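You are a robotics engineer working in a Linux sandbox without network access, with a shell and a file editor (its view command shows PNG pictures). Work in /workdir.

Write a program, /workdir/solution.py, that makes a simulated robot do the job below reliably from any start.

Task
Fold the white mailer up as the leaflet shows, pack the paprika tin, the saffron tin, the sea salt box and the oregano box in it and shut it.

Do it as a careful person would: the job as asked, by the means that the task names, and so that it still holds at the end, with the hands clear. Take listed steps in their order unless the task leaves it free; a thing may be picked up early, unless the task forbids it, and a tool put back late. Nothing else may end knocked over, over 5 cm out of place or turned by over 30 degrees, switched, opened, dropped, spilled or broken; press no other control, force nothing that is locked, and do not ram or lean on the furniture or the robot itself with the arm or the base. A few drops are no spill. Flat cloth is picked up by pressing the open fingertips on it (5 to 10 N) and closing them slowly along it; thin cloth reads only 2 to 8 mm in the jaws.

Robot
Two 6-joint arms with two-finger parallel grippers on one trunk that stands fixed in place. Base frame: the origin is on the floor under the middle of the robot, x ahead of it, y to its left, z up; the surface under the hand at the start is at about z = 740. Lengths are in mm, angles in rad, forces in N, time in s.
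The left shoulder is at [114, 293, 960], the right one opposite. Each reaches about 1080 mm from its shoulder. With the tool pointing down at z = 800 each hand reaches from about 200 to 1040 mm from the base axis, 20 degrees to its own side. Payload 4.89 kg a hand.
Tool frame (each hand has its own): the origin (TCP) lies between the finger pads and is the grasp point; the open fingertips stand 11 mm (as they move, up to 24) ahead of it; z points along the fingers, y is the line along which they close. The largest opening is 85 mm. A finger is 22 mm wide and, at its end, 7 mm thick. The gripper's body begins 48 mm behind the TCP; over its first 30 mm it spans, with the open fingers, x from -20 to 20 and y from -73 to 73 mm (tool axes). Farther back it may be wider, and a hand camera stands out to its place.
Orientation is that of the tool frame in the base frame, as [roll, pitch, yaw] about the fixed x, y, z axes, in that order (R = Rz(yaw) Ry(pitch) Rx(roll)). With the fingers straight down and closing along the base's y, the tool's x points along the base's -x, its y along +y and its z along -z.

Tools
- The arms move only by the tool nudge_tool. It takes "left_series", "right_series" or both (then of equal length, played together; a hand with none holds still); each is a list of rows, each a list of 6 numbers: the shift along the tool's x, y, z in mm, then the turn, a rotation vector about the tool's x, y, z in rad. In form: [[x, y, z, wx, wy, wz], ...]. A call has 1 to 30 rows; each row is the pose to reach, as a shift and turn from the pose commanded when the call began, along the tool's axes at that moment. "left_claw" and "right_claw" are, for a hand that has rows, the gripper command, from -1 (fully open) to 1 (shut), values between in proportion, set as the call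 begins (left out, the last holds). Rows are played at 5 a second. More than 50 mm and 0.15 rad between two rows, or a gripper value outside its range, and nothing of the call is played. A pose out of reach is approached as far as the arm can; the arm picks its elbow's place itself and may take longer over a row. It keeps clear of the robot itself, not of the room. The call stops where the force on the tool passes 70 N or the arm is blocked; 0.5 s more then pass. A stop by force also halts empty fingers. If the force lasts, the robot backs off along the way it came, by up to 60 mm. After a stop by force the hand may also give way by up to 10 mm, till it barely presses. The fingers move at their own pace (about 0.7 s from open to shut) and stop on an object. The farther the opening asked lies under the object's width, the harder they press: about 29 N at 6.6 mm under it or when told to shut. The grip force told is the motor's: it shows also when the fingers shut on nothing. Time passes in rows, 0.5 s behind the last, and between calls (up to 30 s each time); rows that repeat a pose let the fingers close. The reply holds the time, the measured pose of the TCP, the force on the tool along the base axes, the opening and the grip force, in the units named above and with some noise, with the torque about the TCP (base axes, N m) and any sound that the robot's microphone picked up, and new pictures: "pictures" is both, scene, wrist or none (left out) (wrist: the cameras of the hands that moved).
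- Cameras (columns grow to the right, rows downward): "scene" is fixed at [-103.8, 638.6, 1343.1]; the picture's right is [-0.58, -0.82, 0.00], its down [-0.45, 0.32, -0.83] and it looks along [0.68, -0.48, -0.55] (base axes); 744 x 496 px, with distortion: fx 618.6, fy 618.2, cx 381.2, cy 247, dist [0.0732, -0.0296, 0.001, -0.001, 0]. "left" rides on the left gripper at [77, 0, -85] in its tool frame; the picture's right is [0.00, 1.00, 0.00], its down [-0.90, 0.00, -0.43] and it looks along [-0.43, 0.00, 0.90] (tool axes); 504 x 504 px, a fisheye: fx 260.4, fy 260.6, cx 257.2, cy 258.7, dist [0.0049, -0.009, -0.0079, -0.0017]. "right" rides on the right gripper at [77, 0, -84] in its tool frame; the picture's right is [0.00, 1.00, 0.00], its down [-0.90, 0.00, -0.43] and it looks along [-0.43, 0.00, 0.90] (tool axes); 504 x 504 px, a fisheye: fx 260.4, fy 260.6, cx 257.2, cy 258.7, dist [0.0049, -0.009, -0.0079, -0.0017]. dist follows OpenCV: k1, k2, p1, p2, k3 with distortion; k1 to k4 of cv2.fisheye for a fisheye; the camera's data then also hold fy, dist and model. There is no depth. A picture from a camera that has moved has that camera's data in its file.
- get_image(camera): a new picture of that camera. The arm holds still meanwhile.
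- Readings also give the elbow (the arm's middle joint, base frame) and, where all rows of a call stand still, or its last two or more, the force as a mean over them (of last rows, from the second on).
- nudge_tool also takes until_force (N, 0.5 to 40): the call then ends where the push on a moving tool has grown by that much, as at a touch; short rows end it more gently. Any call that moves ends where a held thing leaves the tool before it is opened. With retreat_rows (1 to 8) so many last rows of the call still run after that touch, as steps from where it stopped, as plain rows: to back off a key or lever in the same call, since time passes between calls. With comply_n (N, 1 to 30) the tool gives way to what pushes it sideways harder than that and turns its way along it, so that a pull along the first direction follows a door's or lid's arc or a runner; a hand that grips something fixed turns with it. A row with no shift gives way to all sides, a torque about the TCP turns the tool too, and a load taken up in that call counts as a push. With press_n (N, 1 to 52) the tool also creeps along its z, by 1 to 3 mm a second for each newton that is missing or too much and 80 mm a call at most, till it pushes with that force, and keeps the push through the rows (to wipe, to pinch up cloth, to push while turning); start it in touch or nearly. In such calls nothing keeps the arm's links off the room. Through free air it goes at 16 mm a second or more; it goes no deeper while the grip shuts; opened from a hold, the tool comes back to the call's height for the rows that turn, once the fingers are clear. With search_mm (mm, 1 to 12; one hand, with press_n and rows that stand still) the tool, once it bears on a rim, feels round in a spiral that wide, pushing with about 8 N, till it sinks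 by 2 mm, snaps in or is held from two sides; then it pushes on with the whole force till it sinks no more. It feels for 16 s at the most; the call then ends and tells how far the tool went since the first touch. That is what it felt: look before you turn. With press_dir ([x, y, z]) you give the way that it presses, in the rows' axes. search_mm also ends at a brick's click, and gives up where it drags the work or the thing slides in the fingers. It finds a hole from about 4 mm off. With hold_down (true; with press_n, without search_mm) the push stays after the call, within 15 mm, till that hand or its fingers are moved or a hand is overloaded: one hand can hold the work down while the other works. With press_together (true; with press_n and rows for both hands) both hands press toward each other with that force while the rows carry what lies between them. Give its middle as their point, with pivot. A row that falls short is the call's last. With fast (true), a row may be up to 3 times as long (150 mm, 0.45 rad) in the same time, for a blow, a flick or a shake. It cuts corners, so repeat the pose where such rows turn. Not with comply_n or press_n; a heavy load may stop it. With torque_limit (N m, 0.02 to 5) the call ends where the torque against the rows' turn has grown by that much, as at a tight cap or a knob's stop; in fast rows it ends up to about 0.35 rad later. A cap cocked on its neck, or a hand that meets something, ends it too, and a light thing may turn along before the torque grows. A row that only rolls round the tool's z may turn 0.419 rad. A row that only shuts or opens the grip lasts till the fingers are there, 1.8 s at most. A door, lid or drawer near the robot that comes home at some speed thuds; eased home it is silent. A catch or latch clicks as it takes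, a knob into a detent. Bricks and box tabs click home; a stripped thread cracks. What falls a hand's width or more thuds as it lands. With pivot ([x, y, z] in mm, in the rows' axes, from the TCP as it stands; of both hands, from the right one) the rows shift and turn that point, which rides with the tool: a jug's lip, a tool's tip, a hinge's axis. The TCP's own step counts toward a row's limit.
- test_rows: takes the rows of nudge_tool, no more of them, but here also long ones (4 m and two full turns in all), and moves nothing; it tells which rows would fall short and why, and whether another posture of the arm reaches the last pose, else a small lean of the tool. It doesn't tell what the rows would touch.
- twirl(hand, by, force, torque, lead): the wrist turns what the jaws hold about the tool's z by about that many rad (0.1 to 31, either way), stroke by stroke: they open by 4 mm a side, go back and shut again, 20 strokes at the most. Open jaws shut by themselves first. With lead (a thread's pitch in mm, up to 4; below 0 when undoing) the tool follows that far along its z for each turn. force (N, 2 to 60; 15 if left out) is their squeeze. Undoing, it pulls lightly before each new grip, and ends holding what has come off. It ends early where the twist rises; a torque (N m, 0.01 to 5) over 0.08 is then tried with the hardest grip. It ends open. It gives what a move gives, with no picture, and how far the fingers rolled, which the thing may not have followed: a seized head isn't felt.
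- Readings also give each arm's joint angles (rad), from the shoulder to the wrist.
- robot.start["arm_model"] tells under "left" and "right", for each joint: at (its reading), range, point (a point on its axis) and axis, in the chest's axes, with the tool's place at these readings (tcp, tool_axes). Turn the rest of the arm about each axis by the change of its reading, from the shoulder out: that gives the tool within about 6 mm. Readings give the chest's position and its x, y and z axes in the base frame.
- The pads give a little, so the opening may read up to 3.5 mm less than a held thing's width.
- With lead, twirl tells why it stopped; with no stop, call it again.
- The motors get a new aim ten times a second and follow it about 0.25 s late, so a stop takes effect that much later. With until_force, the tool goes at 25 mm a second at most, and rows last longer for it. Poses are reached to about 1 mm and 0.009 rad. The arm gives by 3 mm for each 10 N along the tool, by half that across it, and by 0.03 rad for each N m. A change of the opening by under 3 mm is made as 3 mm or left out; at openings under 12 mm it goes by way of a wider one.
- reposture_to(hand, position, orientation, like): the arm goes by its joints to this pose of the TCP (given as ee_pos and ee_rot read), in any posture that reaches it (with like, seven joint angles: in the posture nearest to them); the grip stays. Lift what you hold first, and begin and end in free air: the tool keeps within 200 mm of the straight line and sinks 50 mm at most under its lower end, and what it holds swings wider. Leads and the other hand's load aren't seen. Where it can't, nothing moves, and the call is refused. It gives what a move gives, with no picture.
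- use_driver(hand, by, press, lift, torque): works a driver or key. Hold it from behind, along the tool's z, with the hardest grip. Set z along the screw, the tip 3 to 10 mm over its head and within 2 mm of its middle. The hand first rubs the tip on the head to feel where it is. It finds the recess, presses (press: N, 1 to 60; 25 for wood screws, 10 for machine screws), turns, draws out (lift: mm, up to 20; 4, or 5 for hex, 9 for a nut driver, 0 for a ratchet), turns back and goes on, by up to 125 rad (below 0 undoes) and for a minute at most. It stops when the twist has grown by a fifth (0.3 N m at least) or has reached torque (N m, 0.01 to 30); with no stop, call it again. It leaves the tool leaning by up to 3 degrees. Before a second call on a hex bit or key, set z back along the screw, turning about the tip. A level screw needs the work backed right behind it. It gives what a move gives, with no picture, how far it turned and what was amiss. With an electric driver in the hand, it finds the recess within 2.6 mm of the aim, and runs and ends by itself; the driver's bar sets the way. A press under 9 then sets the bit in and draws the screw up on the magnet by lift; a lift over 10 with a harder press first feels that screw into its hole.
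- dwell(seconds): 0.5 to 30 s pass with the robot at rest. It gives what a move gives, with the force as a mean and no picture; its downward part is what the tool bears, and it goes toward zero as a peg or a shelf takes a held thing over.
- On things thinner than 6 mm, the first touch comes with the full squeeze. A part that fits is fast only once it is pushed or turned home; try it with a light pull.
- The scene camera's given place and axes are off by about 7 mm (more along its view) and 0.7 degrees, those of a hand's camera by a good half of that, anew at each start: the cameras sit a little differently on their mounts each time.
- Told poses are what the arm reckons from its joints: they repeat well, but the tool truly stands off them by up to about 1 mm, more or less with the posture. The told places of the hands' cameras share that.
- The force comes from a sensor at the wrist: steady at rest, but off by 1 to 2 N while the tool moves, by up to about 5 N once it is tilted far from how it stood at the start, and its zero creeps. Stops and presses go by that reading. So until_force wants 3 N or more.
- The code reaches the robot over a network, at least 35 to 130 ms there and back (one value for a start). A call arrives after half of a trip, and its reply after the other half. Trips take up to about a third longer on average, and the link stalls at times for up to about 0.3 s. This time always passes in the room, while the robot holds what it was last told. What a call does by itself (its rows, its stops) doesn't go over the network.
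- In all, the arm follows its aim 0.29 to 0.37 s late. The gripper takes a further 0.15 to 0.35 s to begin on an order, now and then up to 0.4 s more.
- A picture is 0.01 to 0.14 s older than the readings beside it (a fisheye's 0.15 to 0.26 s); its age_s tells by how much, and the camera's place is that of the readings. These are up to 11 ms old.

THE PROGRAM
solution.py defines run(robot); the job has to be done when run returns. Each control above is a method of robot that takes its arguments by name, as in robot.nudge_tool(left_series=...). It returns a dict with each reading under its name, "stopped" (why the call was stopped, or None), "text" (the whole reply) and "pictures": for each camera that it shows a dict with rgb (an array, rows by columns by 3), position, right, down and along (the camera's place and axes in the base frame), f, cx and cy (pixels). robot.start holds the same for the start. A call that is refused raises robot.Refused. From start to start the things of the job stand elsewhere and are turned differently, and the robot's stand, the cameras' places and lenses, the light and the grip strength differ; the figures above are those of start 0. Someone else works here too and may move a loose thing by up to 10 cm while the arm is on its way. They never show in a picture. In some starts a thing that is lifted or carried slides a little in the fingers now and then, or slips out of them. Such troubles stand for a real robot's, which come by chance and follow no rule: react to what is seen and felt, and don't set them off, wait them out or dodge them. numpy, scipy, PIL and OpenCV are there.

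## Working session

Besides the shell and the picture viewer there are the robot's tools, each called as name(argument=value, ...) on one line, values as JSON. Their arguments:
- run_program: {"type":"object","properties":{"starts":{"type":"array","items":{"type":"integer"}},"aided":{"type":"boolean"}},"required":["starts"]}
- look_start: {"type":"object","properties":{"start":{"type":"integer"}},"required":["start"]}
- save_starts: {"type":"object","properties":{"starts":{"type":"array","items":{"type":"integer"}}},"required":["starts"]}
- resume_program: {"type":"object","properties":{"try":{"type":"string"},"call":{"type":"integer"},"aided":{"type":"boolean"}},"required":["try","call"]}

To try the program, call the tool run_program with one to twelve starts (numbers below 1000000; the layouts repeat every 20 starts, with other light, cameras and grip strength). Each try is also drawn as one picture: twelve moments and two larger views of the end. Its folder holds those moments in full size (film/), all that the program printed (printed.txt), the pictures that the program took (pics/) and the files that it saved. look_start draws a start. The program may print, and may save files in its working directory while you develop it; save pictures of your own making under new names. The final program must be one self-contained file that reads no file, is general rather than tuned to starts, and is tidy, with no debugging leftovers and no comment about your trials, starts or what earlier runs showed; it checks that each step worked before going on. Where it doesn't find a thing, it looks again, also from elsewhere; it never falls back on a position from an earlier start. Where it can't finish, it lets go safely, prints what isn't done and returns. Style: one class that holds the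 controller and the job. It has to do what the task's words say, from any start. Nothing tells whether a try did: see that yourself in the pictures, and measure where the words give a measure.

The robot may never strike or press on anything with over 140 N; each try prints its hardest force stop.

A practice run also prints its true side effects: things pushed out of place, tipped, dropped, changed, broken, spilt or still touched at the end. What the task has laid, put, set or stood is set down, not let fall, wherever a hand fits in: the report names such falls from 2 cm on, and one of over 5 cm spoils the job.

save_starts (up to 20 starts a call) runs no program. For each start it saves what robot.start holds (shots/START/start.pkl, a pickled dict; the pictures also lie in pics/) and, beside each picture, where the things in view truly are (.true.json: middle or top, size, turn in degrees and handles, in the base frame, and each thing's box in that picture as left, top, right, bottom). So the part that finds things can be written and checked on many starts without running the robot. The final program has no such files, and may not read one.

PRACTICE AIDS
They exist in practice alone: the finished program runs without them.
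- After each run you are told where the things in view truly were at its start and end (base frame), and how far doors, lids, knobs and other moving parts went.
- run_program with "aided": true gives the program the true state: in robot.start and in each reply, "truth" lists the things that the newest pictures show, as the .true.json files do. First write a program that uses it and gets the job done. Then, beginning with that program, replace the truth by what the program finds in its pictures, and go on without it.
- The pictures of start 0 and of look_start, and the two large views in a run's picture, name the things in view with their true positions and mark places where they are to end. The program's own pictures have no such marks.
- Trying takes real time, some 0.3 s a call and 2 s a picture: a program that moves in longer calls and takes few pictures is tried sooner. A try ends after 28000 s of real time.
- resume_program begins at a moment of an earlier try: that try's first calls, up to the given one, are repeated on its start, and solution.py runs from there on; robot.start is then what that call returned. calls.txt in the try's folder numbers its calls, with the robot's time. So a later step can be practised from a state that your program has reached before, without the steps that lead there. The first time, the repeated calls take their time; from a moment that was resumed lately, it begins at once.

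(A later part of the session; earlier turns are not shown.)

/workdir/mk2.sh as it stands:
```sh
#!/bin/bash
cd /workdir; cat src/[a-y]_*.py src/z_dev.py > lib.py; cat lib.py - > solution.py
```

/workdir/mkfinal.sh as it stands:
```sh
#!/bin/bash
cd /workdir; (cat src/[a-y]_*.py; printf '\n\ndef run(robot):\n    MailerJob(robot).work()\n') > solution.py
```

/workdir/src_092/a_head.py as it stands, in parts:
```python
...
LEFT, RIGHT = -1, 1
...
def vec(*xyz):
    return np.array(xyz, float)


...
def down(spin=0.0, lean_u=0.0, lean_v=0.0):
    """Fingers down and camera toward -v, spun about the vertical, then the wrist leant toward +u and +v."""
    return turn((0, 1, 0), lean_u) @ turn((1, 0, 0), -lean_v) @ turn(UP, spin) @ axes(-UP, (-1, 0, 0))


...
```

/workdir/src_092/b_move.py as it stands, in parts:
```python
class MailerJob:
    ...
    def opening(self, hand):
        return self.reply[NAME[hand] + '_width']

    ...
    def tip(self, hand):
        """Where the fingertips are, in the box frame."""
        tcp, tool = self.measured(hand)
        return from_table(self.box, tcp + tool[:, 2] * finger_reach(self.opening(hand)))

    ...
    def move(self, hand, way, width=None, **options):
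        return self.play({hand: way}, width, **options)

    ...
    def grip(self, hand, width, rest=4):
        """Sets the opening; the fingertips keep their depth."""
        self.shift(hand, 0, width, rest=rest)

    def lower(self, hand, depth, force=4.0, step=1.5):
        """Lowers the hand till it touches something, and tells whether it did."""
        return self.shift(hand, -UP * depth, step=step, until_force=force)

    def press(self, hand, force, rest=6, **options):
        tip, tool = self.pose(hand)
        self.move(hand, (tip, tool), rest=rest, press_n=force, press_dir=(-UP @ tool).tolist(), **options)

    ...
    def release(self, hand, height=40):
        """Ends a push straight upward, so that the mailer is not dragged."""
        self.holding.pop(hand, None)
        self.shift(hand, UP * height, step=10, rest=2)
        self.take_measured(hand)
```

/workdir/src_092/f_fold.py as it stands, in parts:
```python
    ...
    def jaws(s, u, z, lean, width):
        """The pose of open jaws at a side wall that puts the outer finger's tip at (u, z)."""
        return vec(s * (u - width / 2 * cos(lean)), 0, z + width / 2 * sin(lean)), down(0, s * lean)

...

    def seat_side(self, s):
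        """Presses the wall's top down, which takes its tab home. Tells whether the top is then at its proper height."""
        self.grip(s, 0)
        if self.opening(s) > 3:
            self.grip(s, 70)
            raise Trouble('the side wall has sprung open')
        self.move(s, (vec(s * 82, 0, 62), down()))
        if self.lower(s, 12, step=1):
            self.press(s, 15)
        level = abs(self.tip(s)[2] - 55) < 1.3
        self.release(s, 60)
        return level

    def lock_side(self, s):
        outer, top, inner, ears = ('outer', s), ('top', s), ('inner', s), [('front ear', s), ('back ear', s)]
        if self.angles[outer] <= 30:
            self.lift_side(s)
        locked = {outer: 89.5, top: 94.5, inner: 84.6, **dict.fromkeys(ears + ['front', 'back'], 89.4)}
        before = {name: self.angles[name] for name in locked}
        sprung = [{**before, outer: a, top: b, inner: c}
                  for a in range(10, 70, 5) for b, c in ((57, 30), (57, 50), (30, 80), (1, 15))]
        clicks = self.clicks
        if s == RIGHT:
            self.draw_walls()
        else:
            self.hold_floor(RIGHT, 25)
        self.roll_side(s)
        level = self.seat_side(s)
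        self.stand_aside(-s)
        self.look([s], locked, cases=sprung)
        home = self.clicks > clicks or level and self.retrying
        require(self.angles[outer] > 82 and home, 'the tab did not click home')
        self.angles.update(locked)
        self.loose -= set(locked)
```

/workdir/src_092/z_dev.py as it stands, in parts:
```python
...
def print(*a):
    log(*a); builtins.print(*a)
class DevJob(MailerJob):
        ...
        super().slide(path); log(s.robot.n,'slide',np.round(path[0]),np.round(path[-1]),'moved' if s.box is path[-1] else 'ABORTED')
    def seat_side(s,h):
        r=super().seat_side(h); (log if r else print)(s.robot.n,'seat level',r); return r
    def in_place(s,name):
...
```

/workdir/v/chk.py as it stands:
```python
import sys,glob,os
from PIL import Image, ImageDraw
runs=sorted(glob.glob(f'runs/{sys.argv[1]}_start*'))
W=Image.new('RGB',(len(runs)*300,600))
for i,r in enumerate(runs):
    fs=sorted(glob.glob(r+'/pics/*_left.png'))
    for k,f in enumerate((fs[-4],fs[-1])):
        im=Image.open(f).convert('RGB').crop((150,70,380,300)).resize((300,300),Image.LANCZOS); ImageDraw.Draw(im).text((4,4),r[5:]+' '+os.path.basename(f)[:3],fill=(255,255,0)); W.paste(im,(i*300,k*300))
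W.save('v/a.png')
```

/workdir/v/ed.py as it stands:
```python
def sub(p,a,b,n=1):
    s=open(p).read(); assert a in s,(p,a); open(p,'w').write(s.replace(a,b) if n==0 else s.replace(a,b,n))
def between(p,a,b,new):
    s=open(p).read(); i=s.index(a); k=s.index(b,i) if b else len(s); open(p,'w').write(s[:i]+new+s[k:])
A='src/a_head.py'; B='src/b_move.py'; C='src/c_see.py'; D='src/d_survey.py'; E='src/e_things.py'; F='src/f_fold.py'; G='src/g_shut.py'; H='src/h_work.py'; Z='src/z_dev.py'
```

```bash
cd /workdir; sed -n 250,266p runs/092_start28/calls.txt | awk '{if(p)printf "%s:%.1f%s ",$1,$2-p,($4=="get_image"?"g":""); p=$2}'; ./mk2.sh <<'EOF'
def run(robot):
    j=DevJob(robot); s=LEFT; j.box=vec(-.2,451.8,-2.5); j.width[s]=34; j.holding={RIGHT:1}
    j.trace=('',); j.peek=('Lo','Lt','Li')
    pl=j.play
    def play(*a,**k):
        c=j.clicks; r=pl(*a,**k)
        if j.clicks>c: print('CLICK')
        return r
    j.play=play
    print(j.tip(s),j.opening(s))
    for _ in range(8):
        width = j.opening(s)
        if width < 11: break
        j.move(s, j.jaws(s, 90, 6, 0, max(9.5, width - 5)), max(0, width - 7), rest=3)
    j.grip(s, 14, rest=5); j.grip(s, 34); j.move(s, (vec(s * 85, 0, 72), down()), step=15)
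    print(j.seat_side(s))
    j.move(s, (vec(s * 82, 0, 62), down())); j.lower(s,12,step=1)
    for f in (20,28,36): j.press(s,f)
    j.release(s,60)
EOF
```

```text
251:2.0 252:6.6 253:3.0 254:3.5 255:0.1g 256:0.1g 257:5.6 258:2.1 259:1.9 260:2.2 261:1.5 262:1.5 263:3.1 264:2.6 265:1.5 266:2.1 
```

resume_program(try="092_start28", call=264, aided=true)

```text
start 28: the program ran to its end; ended at 632 s after 34 calls; force stops 0; side effects: kit box is still touched; picture: runs/093_start28/film.png
truly, at the start (base frame, mm): white mailer middle [484.0, -50.0, 741.0], turned -131.0 degrees; paprika tin middle [327.0, 62.0, 749.0], turned 48.0 degrees; white mailer inside top [487.0, -53.0, 743.0], turned -131.0 degrees; saffron tin middle [309.0, -327.0, 748.0], turned -10.0 degrees; sea salt box middle [321.0, -241.0, 749.0], turned 108.0 degrees; oregano box middle [398.0, 167.0, 749.0], turned 46.0 degrees; white mailer right lid wing middle [537.0, -225.0, 741.0], turned to 0.0 degrees (shut 90.0, open 0.0); white mailer left front ear middle [497.0, 81.0, 741.0], turned to -0.0 degrees (shut 90.0, open 0.0); white mailer left inner wall middle [599.0, 80.0, 741.0], turned to -0.0 degrees (shut 90.0, open 0.0); white mailer left wall top middle [580.0, 58.0, 741.0], turned to -0.0 degrees (shut 90.0, open 0.0); white mailer tuck flap middle [654.0, -200.0, 741.0], turned to -0.0 degrees (shut 90.0, open 0.0); white mailer left outer wall middle [560.0, 36.0, 741.0], turned to -0.0 degrees (shut 90.0, open 0.0); white mailer left back ear middle [612.0, -20.0, 741.0], turned to 0.0 degrees (shut 90.0, open 0.0); white mailer front wall middle [426.0, 1.0, 741.0], turned to 0.0 degrees (shut 90.0, open 0.0); white mailer lid middle [600.0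, -152.0, 741.0], turned to -0.0 degrees (shut 90.0, open 0.0); white mailer right back ear middle [471.0, -182.0, 741.0], turned to 0.0 degrees (shut 90.0, open 0.0)
truly, at the end (base frame, mm): white mailer middle [453.0, 1.0, 741.0], turned -92.0 degrees; paprika tin middle [546.0, 268.0, 749.0], turned 1.0 degrees; white mailer inside top [457.0, 1.0, 743.0], turned -92.0 degrees; saffron tin middle [309.0, -327.0, 748.0], turned -10.0 degrees; sea salt box middle [370.0, -429.0, 749.0], turned 179.0 degrees; oregano box middle [307.0, 204.0, 749.0], turned 0.0 degrees; white mailer right inner wall middle [449.0, -81.0, 768.0], turned to 84.7 degrees (shut 90.0, open 0.0); white mailer right outer wall middle [449.0, -88.0, 768.0], turned to 89.5 degrees (shut 90.0, open 0.0); white mailer right wall top middle [449.0, -84.0, 794.0], turned to 94.6 degrees (shut 90.0, open 0.0); white mailer front wall middle [401.0, 3.0, 768.0], turned to 89.4 degrees (shut 90.0, open 0.0); white mailer left wall top middle [456.0, 86.0, 794.0], turned to 94.2 degrees (shut 90.0, open 0.0); white mailer back wall middle [504.0, -1.0, 768.0], turned to 89.3 degrees (shut 90.0, open 0.0); white mailer left lid wing middle [534.0, 93.0, 838.0], turned to 0.1 degrees (shut 90.0, open 0.0); white mailer left inner wall middle [456.0, 82.0, 768.0], turned to 85.1 degrees (shut 90.0, open 0.0); white mailer left outer wall middle [456.0, 89.0, 768.0], turned to 89.5 degrees (shut 90.0, open 0.0); white mailer lid middle [530.0, -3.0, 837.0], turned to -30.1 degrees (shut 90.0, open 0.0)
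truly, parts that move: white mailer right lid wing turns from 90 (shut) to 0 (open) degrees: 0 at the start, 0 to 0 on the way, -0 at the end; white mailer left front ear turns from 90 (shut) to 0 (open) degrees: -0 at the start, -0 to 146.5 on the way, 90 at the end; white mailer left inner wall turns from 90 (shut) to 0 (open) degrees: -0 at the start, -0 to 109.3 on the way, 85.1 at the end; white mailer left wall top turns from 90 (shut) to 0 (open) degrees: -0 at the start, -0 to 99.1 on the way, 94.2 at the end; white mailer tuck flap turns from 90 (shut) to 0 (open) degrees: -0 at the start, -0 to -0 on the way, -0 at the end; white mailer left outer wall turns from 90 (shut) to 0 (open) degrees: -0 at the start, -0.1 to 90.5 on the way, 89.5 at the end; white mailer left back ear turns from 90 (shut) to 0 (open) degrees: 0 at the start, -0.1 to 144.4 on the way, 90 at the end; white mailer front wall turns from 90 (shut) to 0 (open) degrees: 0 at the start, 0 to 132.3 on the way, 89.4 at the end
[-72.98712132   0.66313451   6.0213291 ] 34.0
   2  l -75.2,0.1,4.5 F 0.1,2.4,0.4 w28 Li=61 Lo=89 Lt=98
   4  l -81.1,-0.3,4.9 F -1.6,1.0,0.7 w16 Li=97 Lo=89 Lt=72
   6  l -84.1,-0.4,5.1 F 0.9,0.3,0.8 w10 Li=109 Lo=90 Lt=69
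   8 grip/shift l -84.0,-0.8,4.7 F 0.6,-0.2,0.6 w14 Li=100 Lo=90 Lt=79
   10 grip/shift l -84.6,-0.1,4.8 F 0.9,-0.3,0.4 w34 Lo=90 Li=100 Lt=79
   12  l -84.6,-0.4,70.2 F 0.8,-0.4,0.2 w34 Lt=80 Li=100 Lo=90
   14 ide/grip/shift l -84.4,-0.7,70.7 F 0.6,-0.4,-0.4 w0 Lt=80 Li=99 Lo=90
   16 side/seat_side l -81.6,-0.4,60.3 F 0.7,-0.8,0.4 w0 Lt=80 Li=99 Lo=90
   18 de/lower/shift l -81.9,-0.4,56.7 F 0.8,-0.5,0.8 w0 Lt=81 Li=98 Lo=90
CLICK
   20 eat_side/press l -80.9,-0.5,54.9 F 0.9,-4.6,13.1 w0 Lt=94 Li=85 Lo=90
   22 /release/shift l -81.3,-0.4,109.3 F 0.8,-0.4,0.2 w0 Lt=94 Li=85
True
   24  l -81.8,0.0,62.2 F 0.7,-0.6,0.6 w0 Lt=94 Li=85 Lo=90
   26 lower/shift l -82.3,0.5,55.5 F 0.9,0.1,0.9 w0 Lt=94 Li=85 Lo=90
   28 press l -81.5,0.5,55.0 F -0.1,-4.0,18.1 w0 Lt=94 Li=85 Lo=90
   30 press l -81.5,0.6,54.9 F 0.2,-5.2,26.5 w0 Lt=94 Li=85 Lo=90
   32 press l -81.4,0.6,54.8 F -1.5,-5.8,35.1 w0 Lt=94 Li=85 Lo=90
   34 release/shift l -82.3,0.2,99.9 F 0.8,-0.5,0.1 w0 Lt=94 Li=85
```

```bash
cd /workdir; python3 - <<'EOF'
exec(open('v/ed.py').read())
sub(F,'def seat_side(self, s):','def seat_side(self, s, clicks):')
sub(F,'''            self.press(s, 15)
''','''            for force in (18, 32):
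                self.press(s, force, rest=8)
                if self.clicks > clicks:
                    break
''')
sub(F,'level = self.seat_side(s)','level = self.seat_side(s, clicks)')
sub(Z,'''def seat_side(s,h):
        r=super().seat_side(h);''','''def seat_side(s,h,c):
        r=super().seat_side(h,c);''')
EOF
./mkfinal.sh; python3 lint.py; awk 'length>120' src/[a-y]_*.py
```

```text
undefined set()
1517 lines
```

run_program(starts=[38,39,50,52,54,55])

```text
start 38: the program ran to its end; ended at 915 s after 412 calls; force stops 0; side effects: none; picture: runs/094_start38/film.png
truly, at the start (base frame, mm): white mailer middle [403.0, 29.0, 741.0], turned -107.0 degrees; paprika tin middle [345.0, 223.0, 749.0], turned -153.0 degrees; white mailer inside top [407.0, 27.0, 743.0], turned -107.0 degrees; saffron tin middle [552.0, -268.0, 748.0], turned -14.0 degrees; sea salt box middle [601.0, -196.0, 749.0], turned 160.0 degrees; oregano box middle [415.0, 362.0, 749.0], turned 83.0 degrees; white mailer right lid wing middle [523.0, -109.0, 741.0], turned to 0.0 degrees (shut 90.0, open 0.0); white mailer right back ear middle [444.0, -97.0, 741.0], turned to 0.0 degrees (shut 90.0, open 0.0); white mailer lid middle [551.0, -17.0, 741.0], turned to -0.0 degrees (shut 90.0, open 0.0); white mailer tuck flap middle [620.0, -39.0, 741.0], turned to -0.0 degrees (shut 90.0, open 0.0); white mailer back wall middle [478.0, 5.0, 741.0], turned to -0.0 degrees (shut 90.0, open 0.0); mailer leaflet middle [803.0, -104.0, 873.0], turned -101.0 degrees; white mailer right outer wall middle [369.0, -81.0, 741.0], turned to -0.0 degrees (shut 90.0, open 0.0); white mailer right wall top middle [360.0, -110.0, 741.0], turned to -0.0 degrees (shut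 90.0, open 0.0); white mailer right inner wall middle [351.0, -137.0, 741.0], turned to -0.0 degrees (shut 90.0, open 0.0); white mailer left lid wing middle [580.0, 74.0, 741.0], turned to 0.0 degrees (shut 90.0, open 0.0)
truly, at the end (base frame, mm): white mailer left wall top middle [440.0, 81.0, 794.0], turned to 94.7 degrees (shut 90.0, open 0.0); white mailer right wall top middle [440.0, -89.0, 794.0], turned to 94.9 degrees (shut 90.0, open 0.0); white mailer lid middle [441.0, -4.0, 792.0], turned to 91.4 degrees (shut 90.0, open 0.0); white mailer left lid wing middle [441.0, 71.0, 773.0], turned to 94.8 degrees (shut 90.0, open 0.0); white mailer right lid wing middle [441.0, -80.0, 773.0], turned to 94.3 degrees (shut 90.0, open 0.0); white mailer left inner wall middle [440.0, 77.0, 768.0], turned to 84.5 degrees (shut 90.0, open 0.0); white mailer right inner wall middle [440.0, -86.0, 768.0], turned to 84.3 degrees (shut 90.0, open 0.0); white mailer left outer wall middle [440.0, 84.0, 768.0], turned to 89.5 degrees (shut 90.0, open 0.0); white mailer right outer wall middle [440.0, -93.0, 768.0], turned to 89.5 degrees (shut 90.0, open 0.0); white mailer front wall middle [388.0, -4.0, 768.0], turned to 89.3 degrees (shut 90.0, open 0.0); white mailer tuck flap middle [391.0, -4.0, 767.0], turned to 88.1 degrees (shut 90.0, open 0.0); white mailer back wall middle [491.0, -4.0, 768.0], turned to 91.2 degrees (shut 90.0, open 0.0); mailer leaflet middle [803.0, -104.0, 873.0], turned -101.0 degrees
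truly, parts that move: white mailer right lid wing turns from 90 (shut) to 0 (open) degrees: 0 at the start, 0 to 171.1 on the way, 94.3 at the end; white mailer right back ear turns from 90 (shut) to 0 (open) degrees: 0 at the start, -12.2 to 143.6 on the way, 89.4 at the end; white mailer lid turns from 90 (shut) to 0 (open) degrees: -0 at the start, -52.9 to 91.5 on the way, 91.4 at the end; white mailer tuck flap turns from 90 (shut) to 0 (open) degrees: -0 at the start, -0.3 to 115.3 on the way, 88.1 at the end; white mailer back wall turns from 90 (shut) to 0 (open) degrees: -0 at the start, -0 to 132.4 on the way, 91.2 at the end; white mailer right outer wall turns from 90 (shut) to 0 (open) degrees: -0 at the start, -0.1 to 90.5 on the way, 89.5 at the end; white mailer right wall top turns from 90 (shut) to 0 (open) degrees: -0 at the start, -0 to 98.8 on the way, 94.9 at the end; white mailer right inner wall turns from 90 (shut) to 0 (open) degrees: -0 at the start, -0 to 109.5 on the way, 84.3 at the end
The mailer is folded, packed and shut.

start 39: the program ran to its end; ended at 914 s after 416 calls; force stops 0; side effects: none; picture: runs/094_start39/film.png
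truly, at the start (base frame, mm): white mailer middle [527.0, -2.0, 741.0], turned -29.0 degrees; paprika tin middle [578.0, 342.0, 749.0], turned -75.0 degrees; white mailer inside top [529.0, 2.0, 743.0], turned -29.0 degrees; saffron tin middle [398.0, -227.0, 748.0], turned -153.0 degrees; sea salt box middle [523.0, -185.0, 749.0], turned 130.0 degrees; oregano box middle [477.0, 386.0, 749.0], turned -31.0 degrees; white mailer right front ear middle [583.0, -121.0, 741.0], turned to -0.0 degrees (shut 90.0, open 0.0); white mailer tuck flap middle [637.0, 197.0, 741.0], turned to -0.0 degrees (shut 90.0, open 0.0); white mailer right inner wall middle [678.0, -86.0, 741.0], turned to -0.0 degrees (shut 90.0, open 0.0); white mailer right wall top middle [653.0, -72.0, 741.0], turned to -0.0 degrees (shut 90.0, open 0.0); white mailer right outer wall middle [627.0, -58.0, 741.0], turned to -0.0 degrees (shut 90.0, open 0.0); white mailer left lid wing middle [518.0, 181.0, 741.0], turned to 0.0 degrees (shut 90.0, open 0.0); white mailer front wall middle [489.0, -69.0, 741.0], turned to 0.0 degrees (shut 90.0, open 0.0); white mailer lid middle [602.0, 133.0, 741.0], turned to -0.0 degrees (shut 90.0, open 0.0); white mailer right back ear middle [658.0, 13.0, 741.0], turned to 0.0 degrees (shut 90.0, open 0.0); white mailer right lid wing middle [686.0, 87.0, 741.0], turned to 0.0 degrees (shut 90.0, open 0.0)
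truly, at the end (base frame, mm): white mailer left wall top middle [504.0, 84.0, 794.0], turned to 94.6 degrees (shut 90.0, open 0.0); white mailer right wall top middle [509.0, -87.0, 794.0], turned to 94.9 degrees (shut 90.0, open 0.0); white mailer lid middle [507.0, -2.0, 792.0], turned to 91.4 degrees (shut 90.0, open 0.0); white mailer left lid wing middle [505.0, 74.0, 773.0], turned to 93.9 degrees (shut 90.0, open 0.0); white mailer right lid wing middle [509.0, -77.0, 773.0], turned to 93.9 degrees (shut 90.0, open 0.0); white mailer left inner wall middle [504.0, 80.0, 768.0], turned to 84.6 degrees (shut 90.0, open 0.0); white mailer left outer wall middle [504.0, 87.0, 768.0], turned to 89.5 degrees (shut 90.0, open 0.0); white mailer right inner wall middle [509.0, -83.0, 768.0], turned to 84.3 degrees (shut 90.0, open 0.0); white mailer right outer wall middle [509.0, -90.0, 768.0], turned to 89.5 degrees (shut 90.0, open 0.0); white mailer front wall middle [454.0, -3.0, 768.0], turned to 89.3 degrees (shut 90.0, open 0.0); white mailer tuck flap middle [457.0, -3.0, 767.0], turned to 88.0 degrees (shut 90.0, open 0.0); white mailer back wall middle [557.0, 0.0, 768.0], turned to 91.2 degrees (shut 90.0, open 0.0); mailer leaflet middle [876.0, 69.0, 873.0], turned -94.0 degrees
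truly, parts that move: white mailer right front ear turns from 90 (shut) to 0 (open) degrees: -0 at the start, -0 to 146.2 on the way, 89.4 at the end; white mailer tuck flap turns from 90 (shut) to 0 (open) degrees: -0 at the start, -0.1 to 116.3 on the way, 88 at the end; white mailer right inner wall turns from 90 (shut) to 0 (open) degrees: -0 at the start, -0 to 109.4 on the way, 84.3 at the end; white mailer right wall top turns from 90 (shut) to 0 (open) degrees: -0 at the start, -0 to 98.7 on the way, 94.9 at the end; white mailer right outer wall turns from 90 (shut) to 0 (open) degrees: -0 at the start, -0.1 to 90.5 on the way, 89.5 at the end; white mailer left lid wing turns from 90 (shut) to 0 (open) degrees: 0 at the start, 0 to 170.9 on the way, 93.9 at the end; white mailer front wall turns from 90 (shut) to 0 (open) degrees: 0 at the start, 0 to 133.9 on the way, 89.3 at the end; white mailer lid turns from 90 (shut) to 0 (open) degrees: -0 at the start, -53.6 to 91.5 on the way, 91.4 at the end
The mailer is folded, packed and shut.

start 50: the program ran to its end; ended at 909 s after 420 calls; force stops 0; side effects: none; picture: runs/094_start50/film.png
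truly, at the start (base frame, mm): white mailer middle [475.0, 51.0, 741.0], turned -115.0 degrees; paprika tin middle [383.0, 439.0, 749.0], turned 139.0 degrees; white mailer inside top [478.0, 49.0, 743.0], turned -115.0 degrees; saffron tin middle [430.0, -283.0, 748.0], turned 115.0 degrees; sea salt box middle [556.0, -190.0, 749.0], turned -133.0 degrees; oregano box middle [462.0, 326.0, 749.0], turned -143.0 degrees; white mailer right lid wing middle [574.0, -103.0, 741.0], turned to 0.0 degrees (shut 90.0, open 0.0); white mailer right back ear middle [498.0, -79.0, 741.0], turned to 0.0 degrees (shut 90.0, open 0.0); white mailer left inner wall middle [549.0, 208.0, 741.0], turned to -0.0 degrees (shut 90.0, open 0.0); white mailer tuck flap middle [680.0, -47.0, 741.0], turned to -0.0 degrees (shut 90.0, open 0.0); white mailer lid middle [614.0, -16.0, 741.0], turned to -0.0 degrees (shut 90.0, open 0.0); white mailer left wall top middle [537.0, 181.0, 741.0], turned to -0.0 degrees (shut 90.0, open 0.0); white mailer left front ear middle [452.0, 180.0, 741.0], turned to -0.0 degrees (shut 90.0, open 0.0); white mailer left outer wall middle [524.0, 155.0, 741.0], turned to -0.0 degrees (shut 90.0, open 0.0); white mailer right inner wall middle [400.0, -106.0, 741.0], turned to -0.0 degrees (shut 90.0, open 0.0); white mailer right wall top middle [412.0, -80.0, 741.0], turned to -0.0 degrees (shut 90.0, open 0.0)
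truly, at the end (base frame, mm): white mailer right wall top middle [479.0, -84.0, 794.0], turned to 94.9 degrees (shut 90.0, open 0.0); white mailer left wall top middle [480.0, 87.0, 794.0], turned to 94.7 degrees (shut 90.0, open 0.0); white mailer lid middle [480.0, 2.0, 792.0], turned to 91.3 degrees (shut 90.0, open 0.0); white mailer right lid wing middle [479.0, -73.0, 773.0], turned to 96.6 degrees (shut 90.0, open 0.0); white mailer left lid wing middle [481.0, 76.0, 773.0], turned to 98.9 degrees (shut 90.0, open 0.0); white mailer right inner wall middle [479.0, -80.0, 768.0], turned to 84.3 degrees (shut 90.0, open 0.0); white mailer right outer wall middle [479.0, -87.0, 768.0], turned to 89.5 degrees (shut 90.0, open 0.0); white mailer left inner wall middle [480.0, 83.0, 768.0], turned to 84.5 degrees (shut 90.0, open 0.0); white mailer left outer wall middle [480.0, 90.0, 768.0], turned to 89.5 degrees (shut 90.0, open 0.0); white mailer front wall middle [428.0, 2.0, 768.0], turned to 89.2 degrees (shut 90.0, open 0.0); white mailer tuck flap middle [431.0, 2.0, 767.0], turned to 88.2 degrees (shut 90.0, open 0.0); white mailer back wall middle [530.0, 1.0, 768.0], turned to 91.3 degrees (shut 90.0, open 0.0); mailer leaflet middle [846.0, 32.0, 873.0], turned -90.0 degrees
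truly, parts that move: white mailer right lid wing turns from 90 (shut) to 0 (open) degrees: 0 at the start, 0 to 168.3 on the way, 96.6 at the end; white mailer right back ear turns from 90 (shut) to 0 (open) degrees: 0 at the start, -12 to 143.7 on the way, 89.4 at the end; white mailer left inner wall turns from 90 (shut) to 0 (open) degrees: -0 at the start, -0 to 109.2 on the way, 84.5 at the end; white mailer tuck flap turns from 90 (shut) to 0 (open) degrees: -0 at the start, -0.6 to 115.3 on the way, 88.2 at the end; white mailer lid turns from 90 (shut) to 0 (open) degrees: -0 at the start, -54.7 to 91.3 on the way, 91.3 at the end; white mailer left wall top turns from 90 (shut) to 0 (open) degrees: -0 at the start, -0 to 98.6 on the way, 94.7 at the end; white mailer left front ear turns from 90 (shut) to 0 (open) degrees: -0 at the start, -0 to 146.4 on the way, 89.4 at the end; white mailer left outer wall turns from 90 (shut) to 0 (open) degrees: -0 at the start, -0.1 to 90.5 on the way, 89.5 at the end
The mailer is folded, packed and shut.

start 52: the program ran to its end; ended at 953 s after 419 calls; force stops 0; side effects: none; picture: runs/094_start52/film.png
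truly, at the start (base frame, mm): white mailer middle [411.0, -1.0, 741.0], turned -65.0 degrees; paprika tin middle [500.0, 258.0, 749.0], turned -156.0 degrees; white mailer inside top [414.0, 1.0, 743.0], turned -65.0 degrees; saffron tin middle [495.0, -295.0, 748.0], turned 66.0 degrees; sea salt box middle [402.0, -248.0, 749.0], turned 7.0 degrees; oregano box middle [629.0, 321.0, 749.0], turned 22.0 degrees; mailer leaflet middle [854.0, -117.0, 873.0], turned -89.0 degrees; white mailer tuck flap middle [617.0, 95.0, 741.0], turned to -0.0 degrees (shut 90.0, open 0.0); white mailer right inner wall middle [484.0, -159.0, 741.0], turned to -0.0 degrees (shut 90.0, open 0.0); white mailer left lid wing middle [511.0, 152.0, 741.0], turned to 0.0 degrees (shut 90.0, open 0.0); white mailer right wall top middle [472.0, -132.0, 741.0], turned to -0.0 degrees (shut 90.0, open 0.0); white mailer right back ear middle [525.0, -66.0, 741.0], turned to 0.0 degrees (shut 90.0, open 0.0); white mailer lid middle [551.0, 64.0, 741.0], turned to -0.0 degrees (shut 90.0, open 0.0); white mailer right lid wing middle [592.0, -23.0, 741.0], turned to 0.0 degrees (shut 90.0, open 0.0); white mailer right outer wall middle [459.0, -105.0, 741.0], turned to -0.0 degrees (shut 90.0, open 0.0); white mailer left back ear middle [435.0, 129.0, 741.0], turned to 0.0 degrees (shut 90.0, open 0.0)
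truly, at the end (base frame, mm): white mailer left wall top middle [480.0, 82.0, 794.0], turned to 94.5 degrees (shut 90.0, open 0.0); white mailer right wall top middle [489.0, -88.0, 794.0], turned to 94.6 degrees (shut 90.0, open 0.0); white mailer lid middle [485.0, -3.0, 792.0], turned to 91.3 degrees (shut 90.0, open 0.0); white mailer left lid wing middle [481.0, 73.0, 773.0], turned to 94.0 degrees (shut 90.0, open 0.0); white mailer right lid wing middle [489.0, -78.0, 773.0], turned to 95.5 degrees (shut 90.0, open 0.0); white mailer left inner wall middle [480.0, 78.0, 768.0], turned to 84.7 degrees (shut 90.0, open 0.0); white mailer left outer wall middle [480.0, 85.0, 768.0], turned to 89.5 degrees (shut 90.0, open 0.0); white mailer right inner wall middle [488.0, -84.0, 768.0], turned to 84.6 degrees (shut 90.0, open 0.0); white mailer right outer wall middle [489.0, -91.0, 768.0], turned to 89.5 degrees (shut 90.0, open 0.0); white mailer front wall middle [432.0, -6.0, 768.0], turned to 89.2 degrees (shut 90.0, open 0.0); white mailer tuck flap middle [436.0, -5.0, 767.0], turned to 88.2 degrees (shut 90.0, open 0.0); white mailer back wall middle [535.0, 0.0, 768.0], turned to 91.3 degrees (shut 90.0, open 0.0); mailer leaflet middle [854.0, -117.0, 873.0], turned -89.0 degrees
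truly, parts that move: white mailer tuck flap turns from 90 (shut) to 0 (open) degrees: -0 at the start, -0.2 to 112.4 on the way, 88.2 at the end; white mailer right inner wall turns from 90 (shut) to 0 (open) degrees: -0 at the start, -0 to 101.6 on the way, 84.6 at the end; white mailer left lid wing turns from 90 (shut) to 0 (open) degrees: 0 at the start, -0.6 to 169.9 on the way, 94 at the end; white mailer right wall top turns from 90 (shut) to 0 (open) degrees: -0 at the start, -0 to 94.7 on the way, 94.6 at the end; white mailer right back ear turns from 90 (shut) to 0 (open) degrees: 0 at the start, -11.7 to 144.3 on the way, 89.4 at the end; white mailer lid turns from 90 (shut) to 0 (open) degrees: -0 at the start, -53.3 to 91.3 on the way, 91.3 at the end; white mailer right lid wing turns from 90 (shut) to 0 (open) degrees: 0 at the start, 0 to 170.4 on the way, 95.5 at the end; white mailer right outer wall turns from 90 (shut) to 0 (open) degrees: -0 at the start, -0.1 to 90.5 on the way, 89.5 at the end
The mailer is folded, packed and shut.

start 54: the program ran to its end; ended at 959 s after 432 calls; force stops 0; side effects: none; picture: runs/094_start54/film.png
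truly, at the start (base frame, mm): white mailer middle [474.0, 42.0, 741.0], turned -56.0 degrees; paprika tin middle [372.0, 310.0, 749.0], turned -86.0 degrees; white mailer inside top [478.0, 44.0, 743.0], turned -56.0 degrees; saffron tin middle [506.0, -257.0, 748.0], turned -120.0 degrees; sea salt box middle [386.0, -207.0, 749.0], turned -52.0 degrees; oregano box middle [513.0, 307.0, 749.0], turned 9.0 degrees; mailer leaflet middle [843.0, -77.0, 873.0], turned -93.0 degrees; white mailer right inner wall middle [572.0, -102.0, 741.0], turned to -0.0 degrees (shut 90.0, open 0.0); white mailer tuck flap middle [662.0, 170.0, 741.0], turned to -0.0 degrees (shut 90.0, open 0.0); white mailer right wall top middle [556.0, -78.0, 741.0], turned to -0.0 degrees (shut 90.0, open 0.0); white mailer left lid wing middle [548.0, 209.0, 741.0], turned to 0.0 degrees (shut 90.0, open 0.0); white mailer right outer wall middle [539.0, -53.0, 741.0], turned to -0.0 degrees (shut 90.0, open 0.0); white mailer lid middle [602.0, 129.0, 741.0], turned to -0.0 degrees (shut 90.0, open 0.0); white mailer right front ear middle [471.0, -90.0, 741.0], turned to -0.0 degrees (shut 90.0, open 0.0); white mailer right back ear middle [598.0, -3.0, 741.0], turned to 0.0 degrees (shut 90.0, open 0.0); white mailer left back ear middle [477.0, 174.0, 741.0], turned to 0.0 degrees (shut 90.0, open 0.0)
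truly, at the end (base frame, mm): white mailer left wall top middle [475.0, 84.0, 794.0], turned to 94.6 degrees (shut 90.0, open 0.0); white mailer right wall top middle [482.0, -87.0, 794.0], turned to 94.9 degrees (shut 90.0, open 0.0); white mailer lid middle [479.0, -1.0, 792.0], turned to 91.4 degrees (shut 90.0, open 0.0); white mailer left lid wing middle [476.0, 75.0, 773.0], turned to 92.2 degrees (shut 90.0, open 0.0); white mailer right lid wing middle [483.0, -78.0, 773.0], turned to 92.1 degrees (shut 90.0, open 0.0); white mailer left inner wall middle [475.0, 80.0, 768.0], turned to 84.6 degrees (shut 90.0, open 0.0); white mailer left outer wall middle [475.0, 87.0, 768.0], turned to 89.5 degrees (shut 90.0, open 0.0); white mailer right inner wall middle [482.0, -83.0, 768.0], turned to 84.3 degrees (shut 90.0, open 0.0); white mailer right outer wall middle [482.0, -90.0, 768.0], turned to 89.5 degrees (shut 90.0, open 0.0); white mailer front wall middle [427.0, -4.0, 768.0], turned to 89.2 degrees (shut 90.0, open 0.0); white mailer tuck flap middle [430.0, -3.0, 767.0], turned to 88.1 degrees (shut 90.0, open 0.0); white mailer back wall middle [530.0, 1.0, 768.0], turned to 91.2 degrees (shut 90.0, open 0.0); mailer leaflet middle [843.0, -77.0, 873.0], turned -93.0 degrees
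truly, parts that move: white mailer right inner wall turns from 90 (shut) to 0 (open) degrees: -0 at the start, -0 to 99.2 on the way, 84.3 at the end; white mailer tuck flap turns from 90 (shut) to 0 (open) degrees: -0 at the start, -0 to 116 on the way, 88.1 at the end; white mailer right wall top turns from 90 (shut) to 0 (open) degrees: -0 at the start, -0 to 98.3 on the way, 94.9 at the end; white mailer left lid wing turns from 90 (shut) to 0 (open) degrees: 0 at the start, 0 to 168 on the way, 92.2 at the end; white mailer right outer wall turns from 90 (shut) to 0 (open) degrees: -0 at the start, -0.1 to 90.5 on the way, 89.5 at the end; white mailer lid turns from 90 (shut) to 0 (open) degrees: -0 at the start, -51.7 to 91.4 on the way, 91.4 at the end; white mailer right front ear turns from 90 (shut) to 0 (open) degrees: -0 at the start, -0 to 146.5 on the way, 89.4 at the end; white mailer right back ear turns from 90 (shut) to 0 (open) degrees: 0 at the start, -11.5 to 144.4 on the way, 89.4 at the end
The mailer is folded, packed and shut.

start 55: the program ran to its end; ended at 955 s after 419 calls; force stops 0; side effects: none; picture: runs/094_start55/film.png
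truly, at the start (base frame, mm): white mailer middle [459.0, -85.0, 741.0], turned -86.0 degrees; paprika tin middle [491.0, 190.0, 749.0], turned 59.0 degrees; white mailer inside top [463.0, -85.0, 743.0], turned -86.0 degrees; saffron tin middle [552.0, -343.0, 748.0], turned 71.0 degrees; sea salt box middle [590.0, -267.0, 749.0], turned 177.0 degrees; oregano box middle [670.0, 147.0, 749.0], turned -2.0 degrees; white mailer left inner wall middle [447.0, 89.0, 741.0], turned to -0.0 degrees (shut 90.0, open 0.0); white mailer left wall top middle [449.0, 60.0, 741.0], turned to -0.0 degrees (shut 90.0, open 0.0); white mailer left back ear middle [528.0, 27.0, 741.0], turned to 0.0 degrees (shut 90.0, open 0.0); white mailer left outer wall middle [451.0, 30.0, 741.0], turned to -0.0 degrees (shut 90.0, open 0.0); white mailer left lid wing middle [607.0, 22.0, 741.0], turned to 0.0 degrees (shut 90.0, open 0.0); white mailer left front ear middle [375.0, 17.0, 741.0], turned to -0.0 degrees (shut 90.0, open 0.0); white mailer right inner wall middle [471.0, -258.0, 741.0], turned to -0.0 degrees (shut 90.0, open 0.0); white mailer back wall middle [537.0, -79.0, 741.0], turned to -0.0 degrees (shut 90.0, open 0.0); white mailer lid middle [613.0, -74.0, 741.0], turned to -0.0 degrees (shut 90.0, open 0.0); white mailer right lid wing middle [620.0, -170.0, 741.0], turned to 0.0 degrees (shut 90.0, open 0.0)
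truly, at the end (base frame, mm): white mailer right wall top middle [506.0, -88.0, 794.0], turned to 94.9 degrees (shut 90.0, open 0.0); white mailer left wall top middle [509.0, 83.0, 794.0], turned to 94.7 degrees (shut 90.0, open 0.0); white mailer lid middle [508.0, -3.0, 792.0], turned to 91.3 degrees (shut 90.0, open 0.0); white mailer right lid wing middle [507.0, -78.0, 773.0], turned to 94.0 degrees (shut 90.0, open 0.0); white mailer left lid wing middle [510.0, 73.0, 773.0], turned to 94.2 degrees (shut 90.0, open 0.0); white mailer right inner wall middle [506.0, -84.0, 768.0], turned to 84.3 degrees (shut 90.0, open 0.0); white mailer left inner wall middle [509.0, 79.0, 768.0], turned to 84.5 degrees (shut 90.0, open 0.0); white mailer right outer wall middle [506.0, -91.0, 768.0], turned to 89.5 degrees (shut 90.0, open 0.0); white mailer left outer wall middle [510.0, 86.0, 768.0], turned to 89.5 degrees (shut 90.0, open 0.0); white mailer front wall middle [456.0, -1.0, 768.0], turned to 89.2 degrees (shut 90.0, open 0.0); white mailer tuck flap middle [459.0, -2.0, 767.0], turned to 88.2 degrees (shut 90.0, open 0.0); white mailer back wall middle [558.0, -4.0, 768.0], turned to 91.3 degrees (shut 90.0, open 0.0); mailer leaflet middle [873.0, -69.0, 873.0], turned -99.0 degrees
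truly, parts that move: white mailer left inner wall turns from 90 (shut) to 0 (open) degrees: -0 at the start, -0 to 99.2 on the way, 84.5 at the end; white mailer left wall top turns from 90 (shut) to 0 (open) degrees: -0 at the start, -0 to 99.3 on the way, 94.7 at the end; white mailer left back ear turns from 90 (shut) to 0 (open) degrees: 0 at the start, 0 to 144.7 on the way, 89.4 at the end; white mailer left outer wall turns from 90 (shut) to 0 (open) degrees: -0 at the start, -0.1 to 90.5 on the way, 89.5 at the end; white mailer left lid wing turns from 90 (shut) to 0 (open) degrees: 0 at the start, -0.4 to 172 on the way, 94.2 at the end; white mailer left front ear turns from 90 (shut) to 0 (open) degrees: -0 at the start, -0 to 147.9 on the way, 89.4 at the end; white mailer right inner wall turns from 90 (shut) to 0 (open) degrees: -0 at the start, -0 to 109.1 on the way, 84.3 at the end; white mailer back wall turns from 90 (shut) to 0 (open) degrees: -0 at the start, -0 to 132.4 on the way, 91.3 at the end
The mailer is folded, packed and shut.
```

```bash
cd /workdir; cp -r src src_094; cp solution.py solution_094.py; python3 v/chk.py 094
```

```text
(no output)
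```

View /workdir/v/a.png

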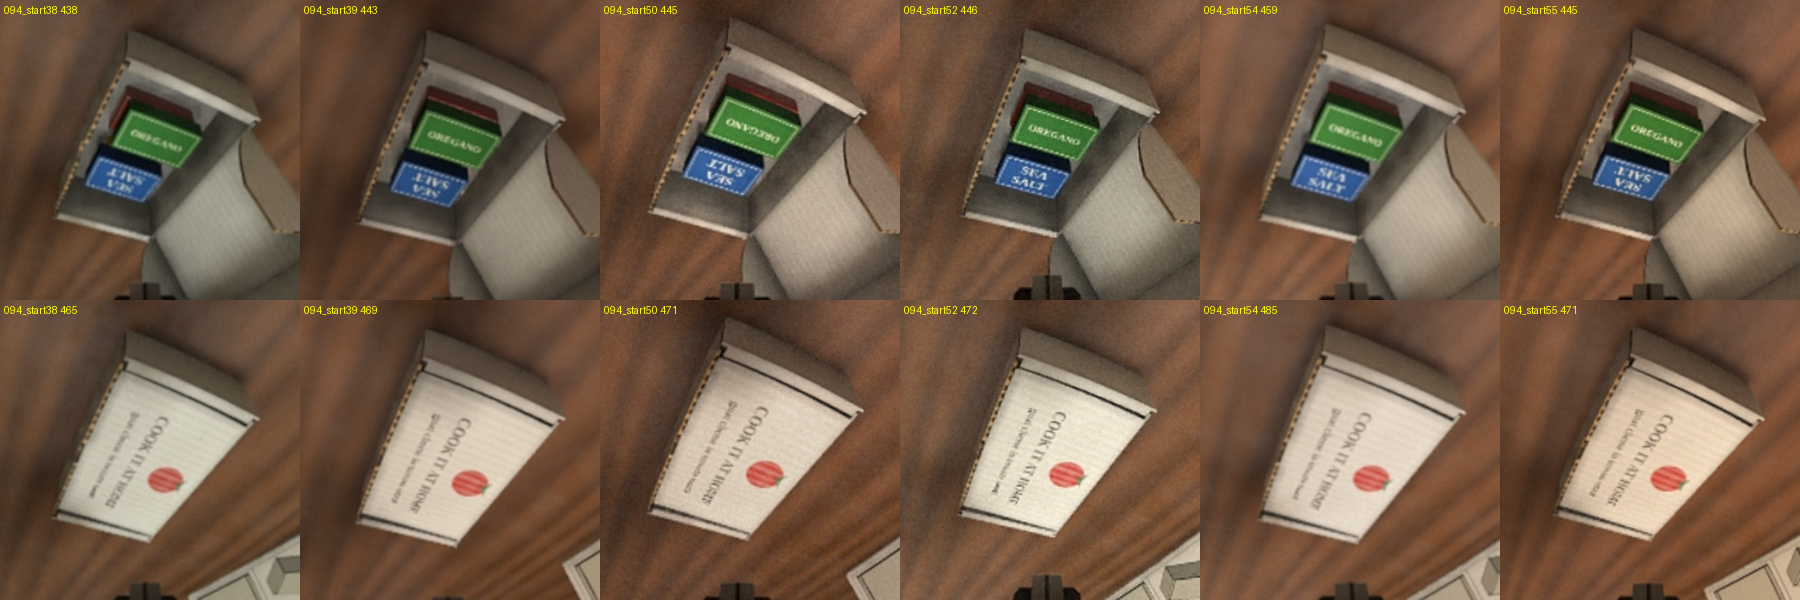

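```bash
cd /workdir; python3 - <<'EOF'
from PIL import Image, ImageDraw
import glob,os,numpy as np
W=Image.new('RGB',(1800,900))
im=Image.open('runs/094_start52/pics/000_scene.png').convert('RGB'); print(im.size)
W.paste(im.crop((0,0,420,330)).resize((764,600),Image.LANCZOS),(0,0))
im=Image.open(sorted(glob.glob('runs/094_start52/film/*'))[-1]).convert('RGB'); W.paste(im.resize((960,600),Image.LANCZOS),(800,0))
for i,r in enumerate(sorted(glob.glob('runs/094_start*'))):
    fs=sorted(glob.glob(r+'/pics/*t.png'))
    # last picture with much yellow near the middle
    for f in fs[::-1]:
        a=np.asarray(Image.open(f).convert('RGB'),float)[60:330,130:390]; y=((a[...,1]-a[...,2]>60)&(a[...,0]>a[...,1])&(a[...,0]-a[...,1]<45)).sum(); red=((a[...,0]>2.2*a[...,1])&(a[...,0]>110)).sum()
        if y>500 and red>500: break
    im=Image.open(f).convert('RGB').resize((300,300),Image.LANCZOS); ImageDraw.Draw(im).text((4,4),r[5:]+' '+os.path.basename(f),fill=(255,255,0)); W.paste(im,(i*300,600))
W.save('v/a.png')
EOF
```

```text
(744, 496)
```

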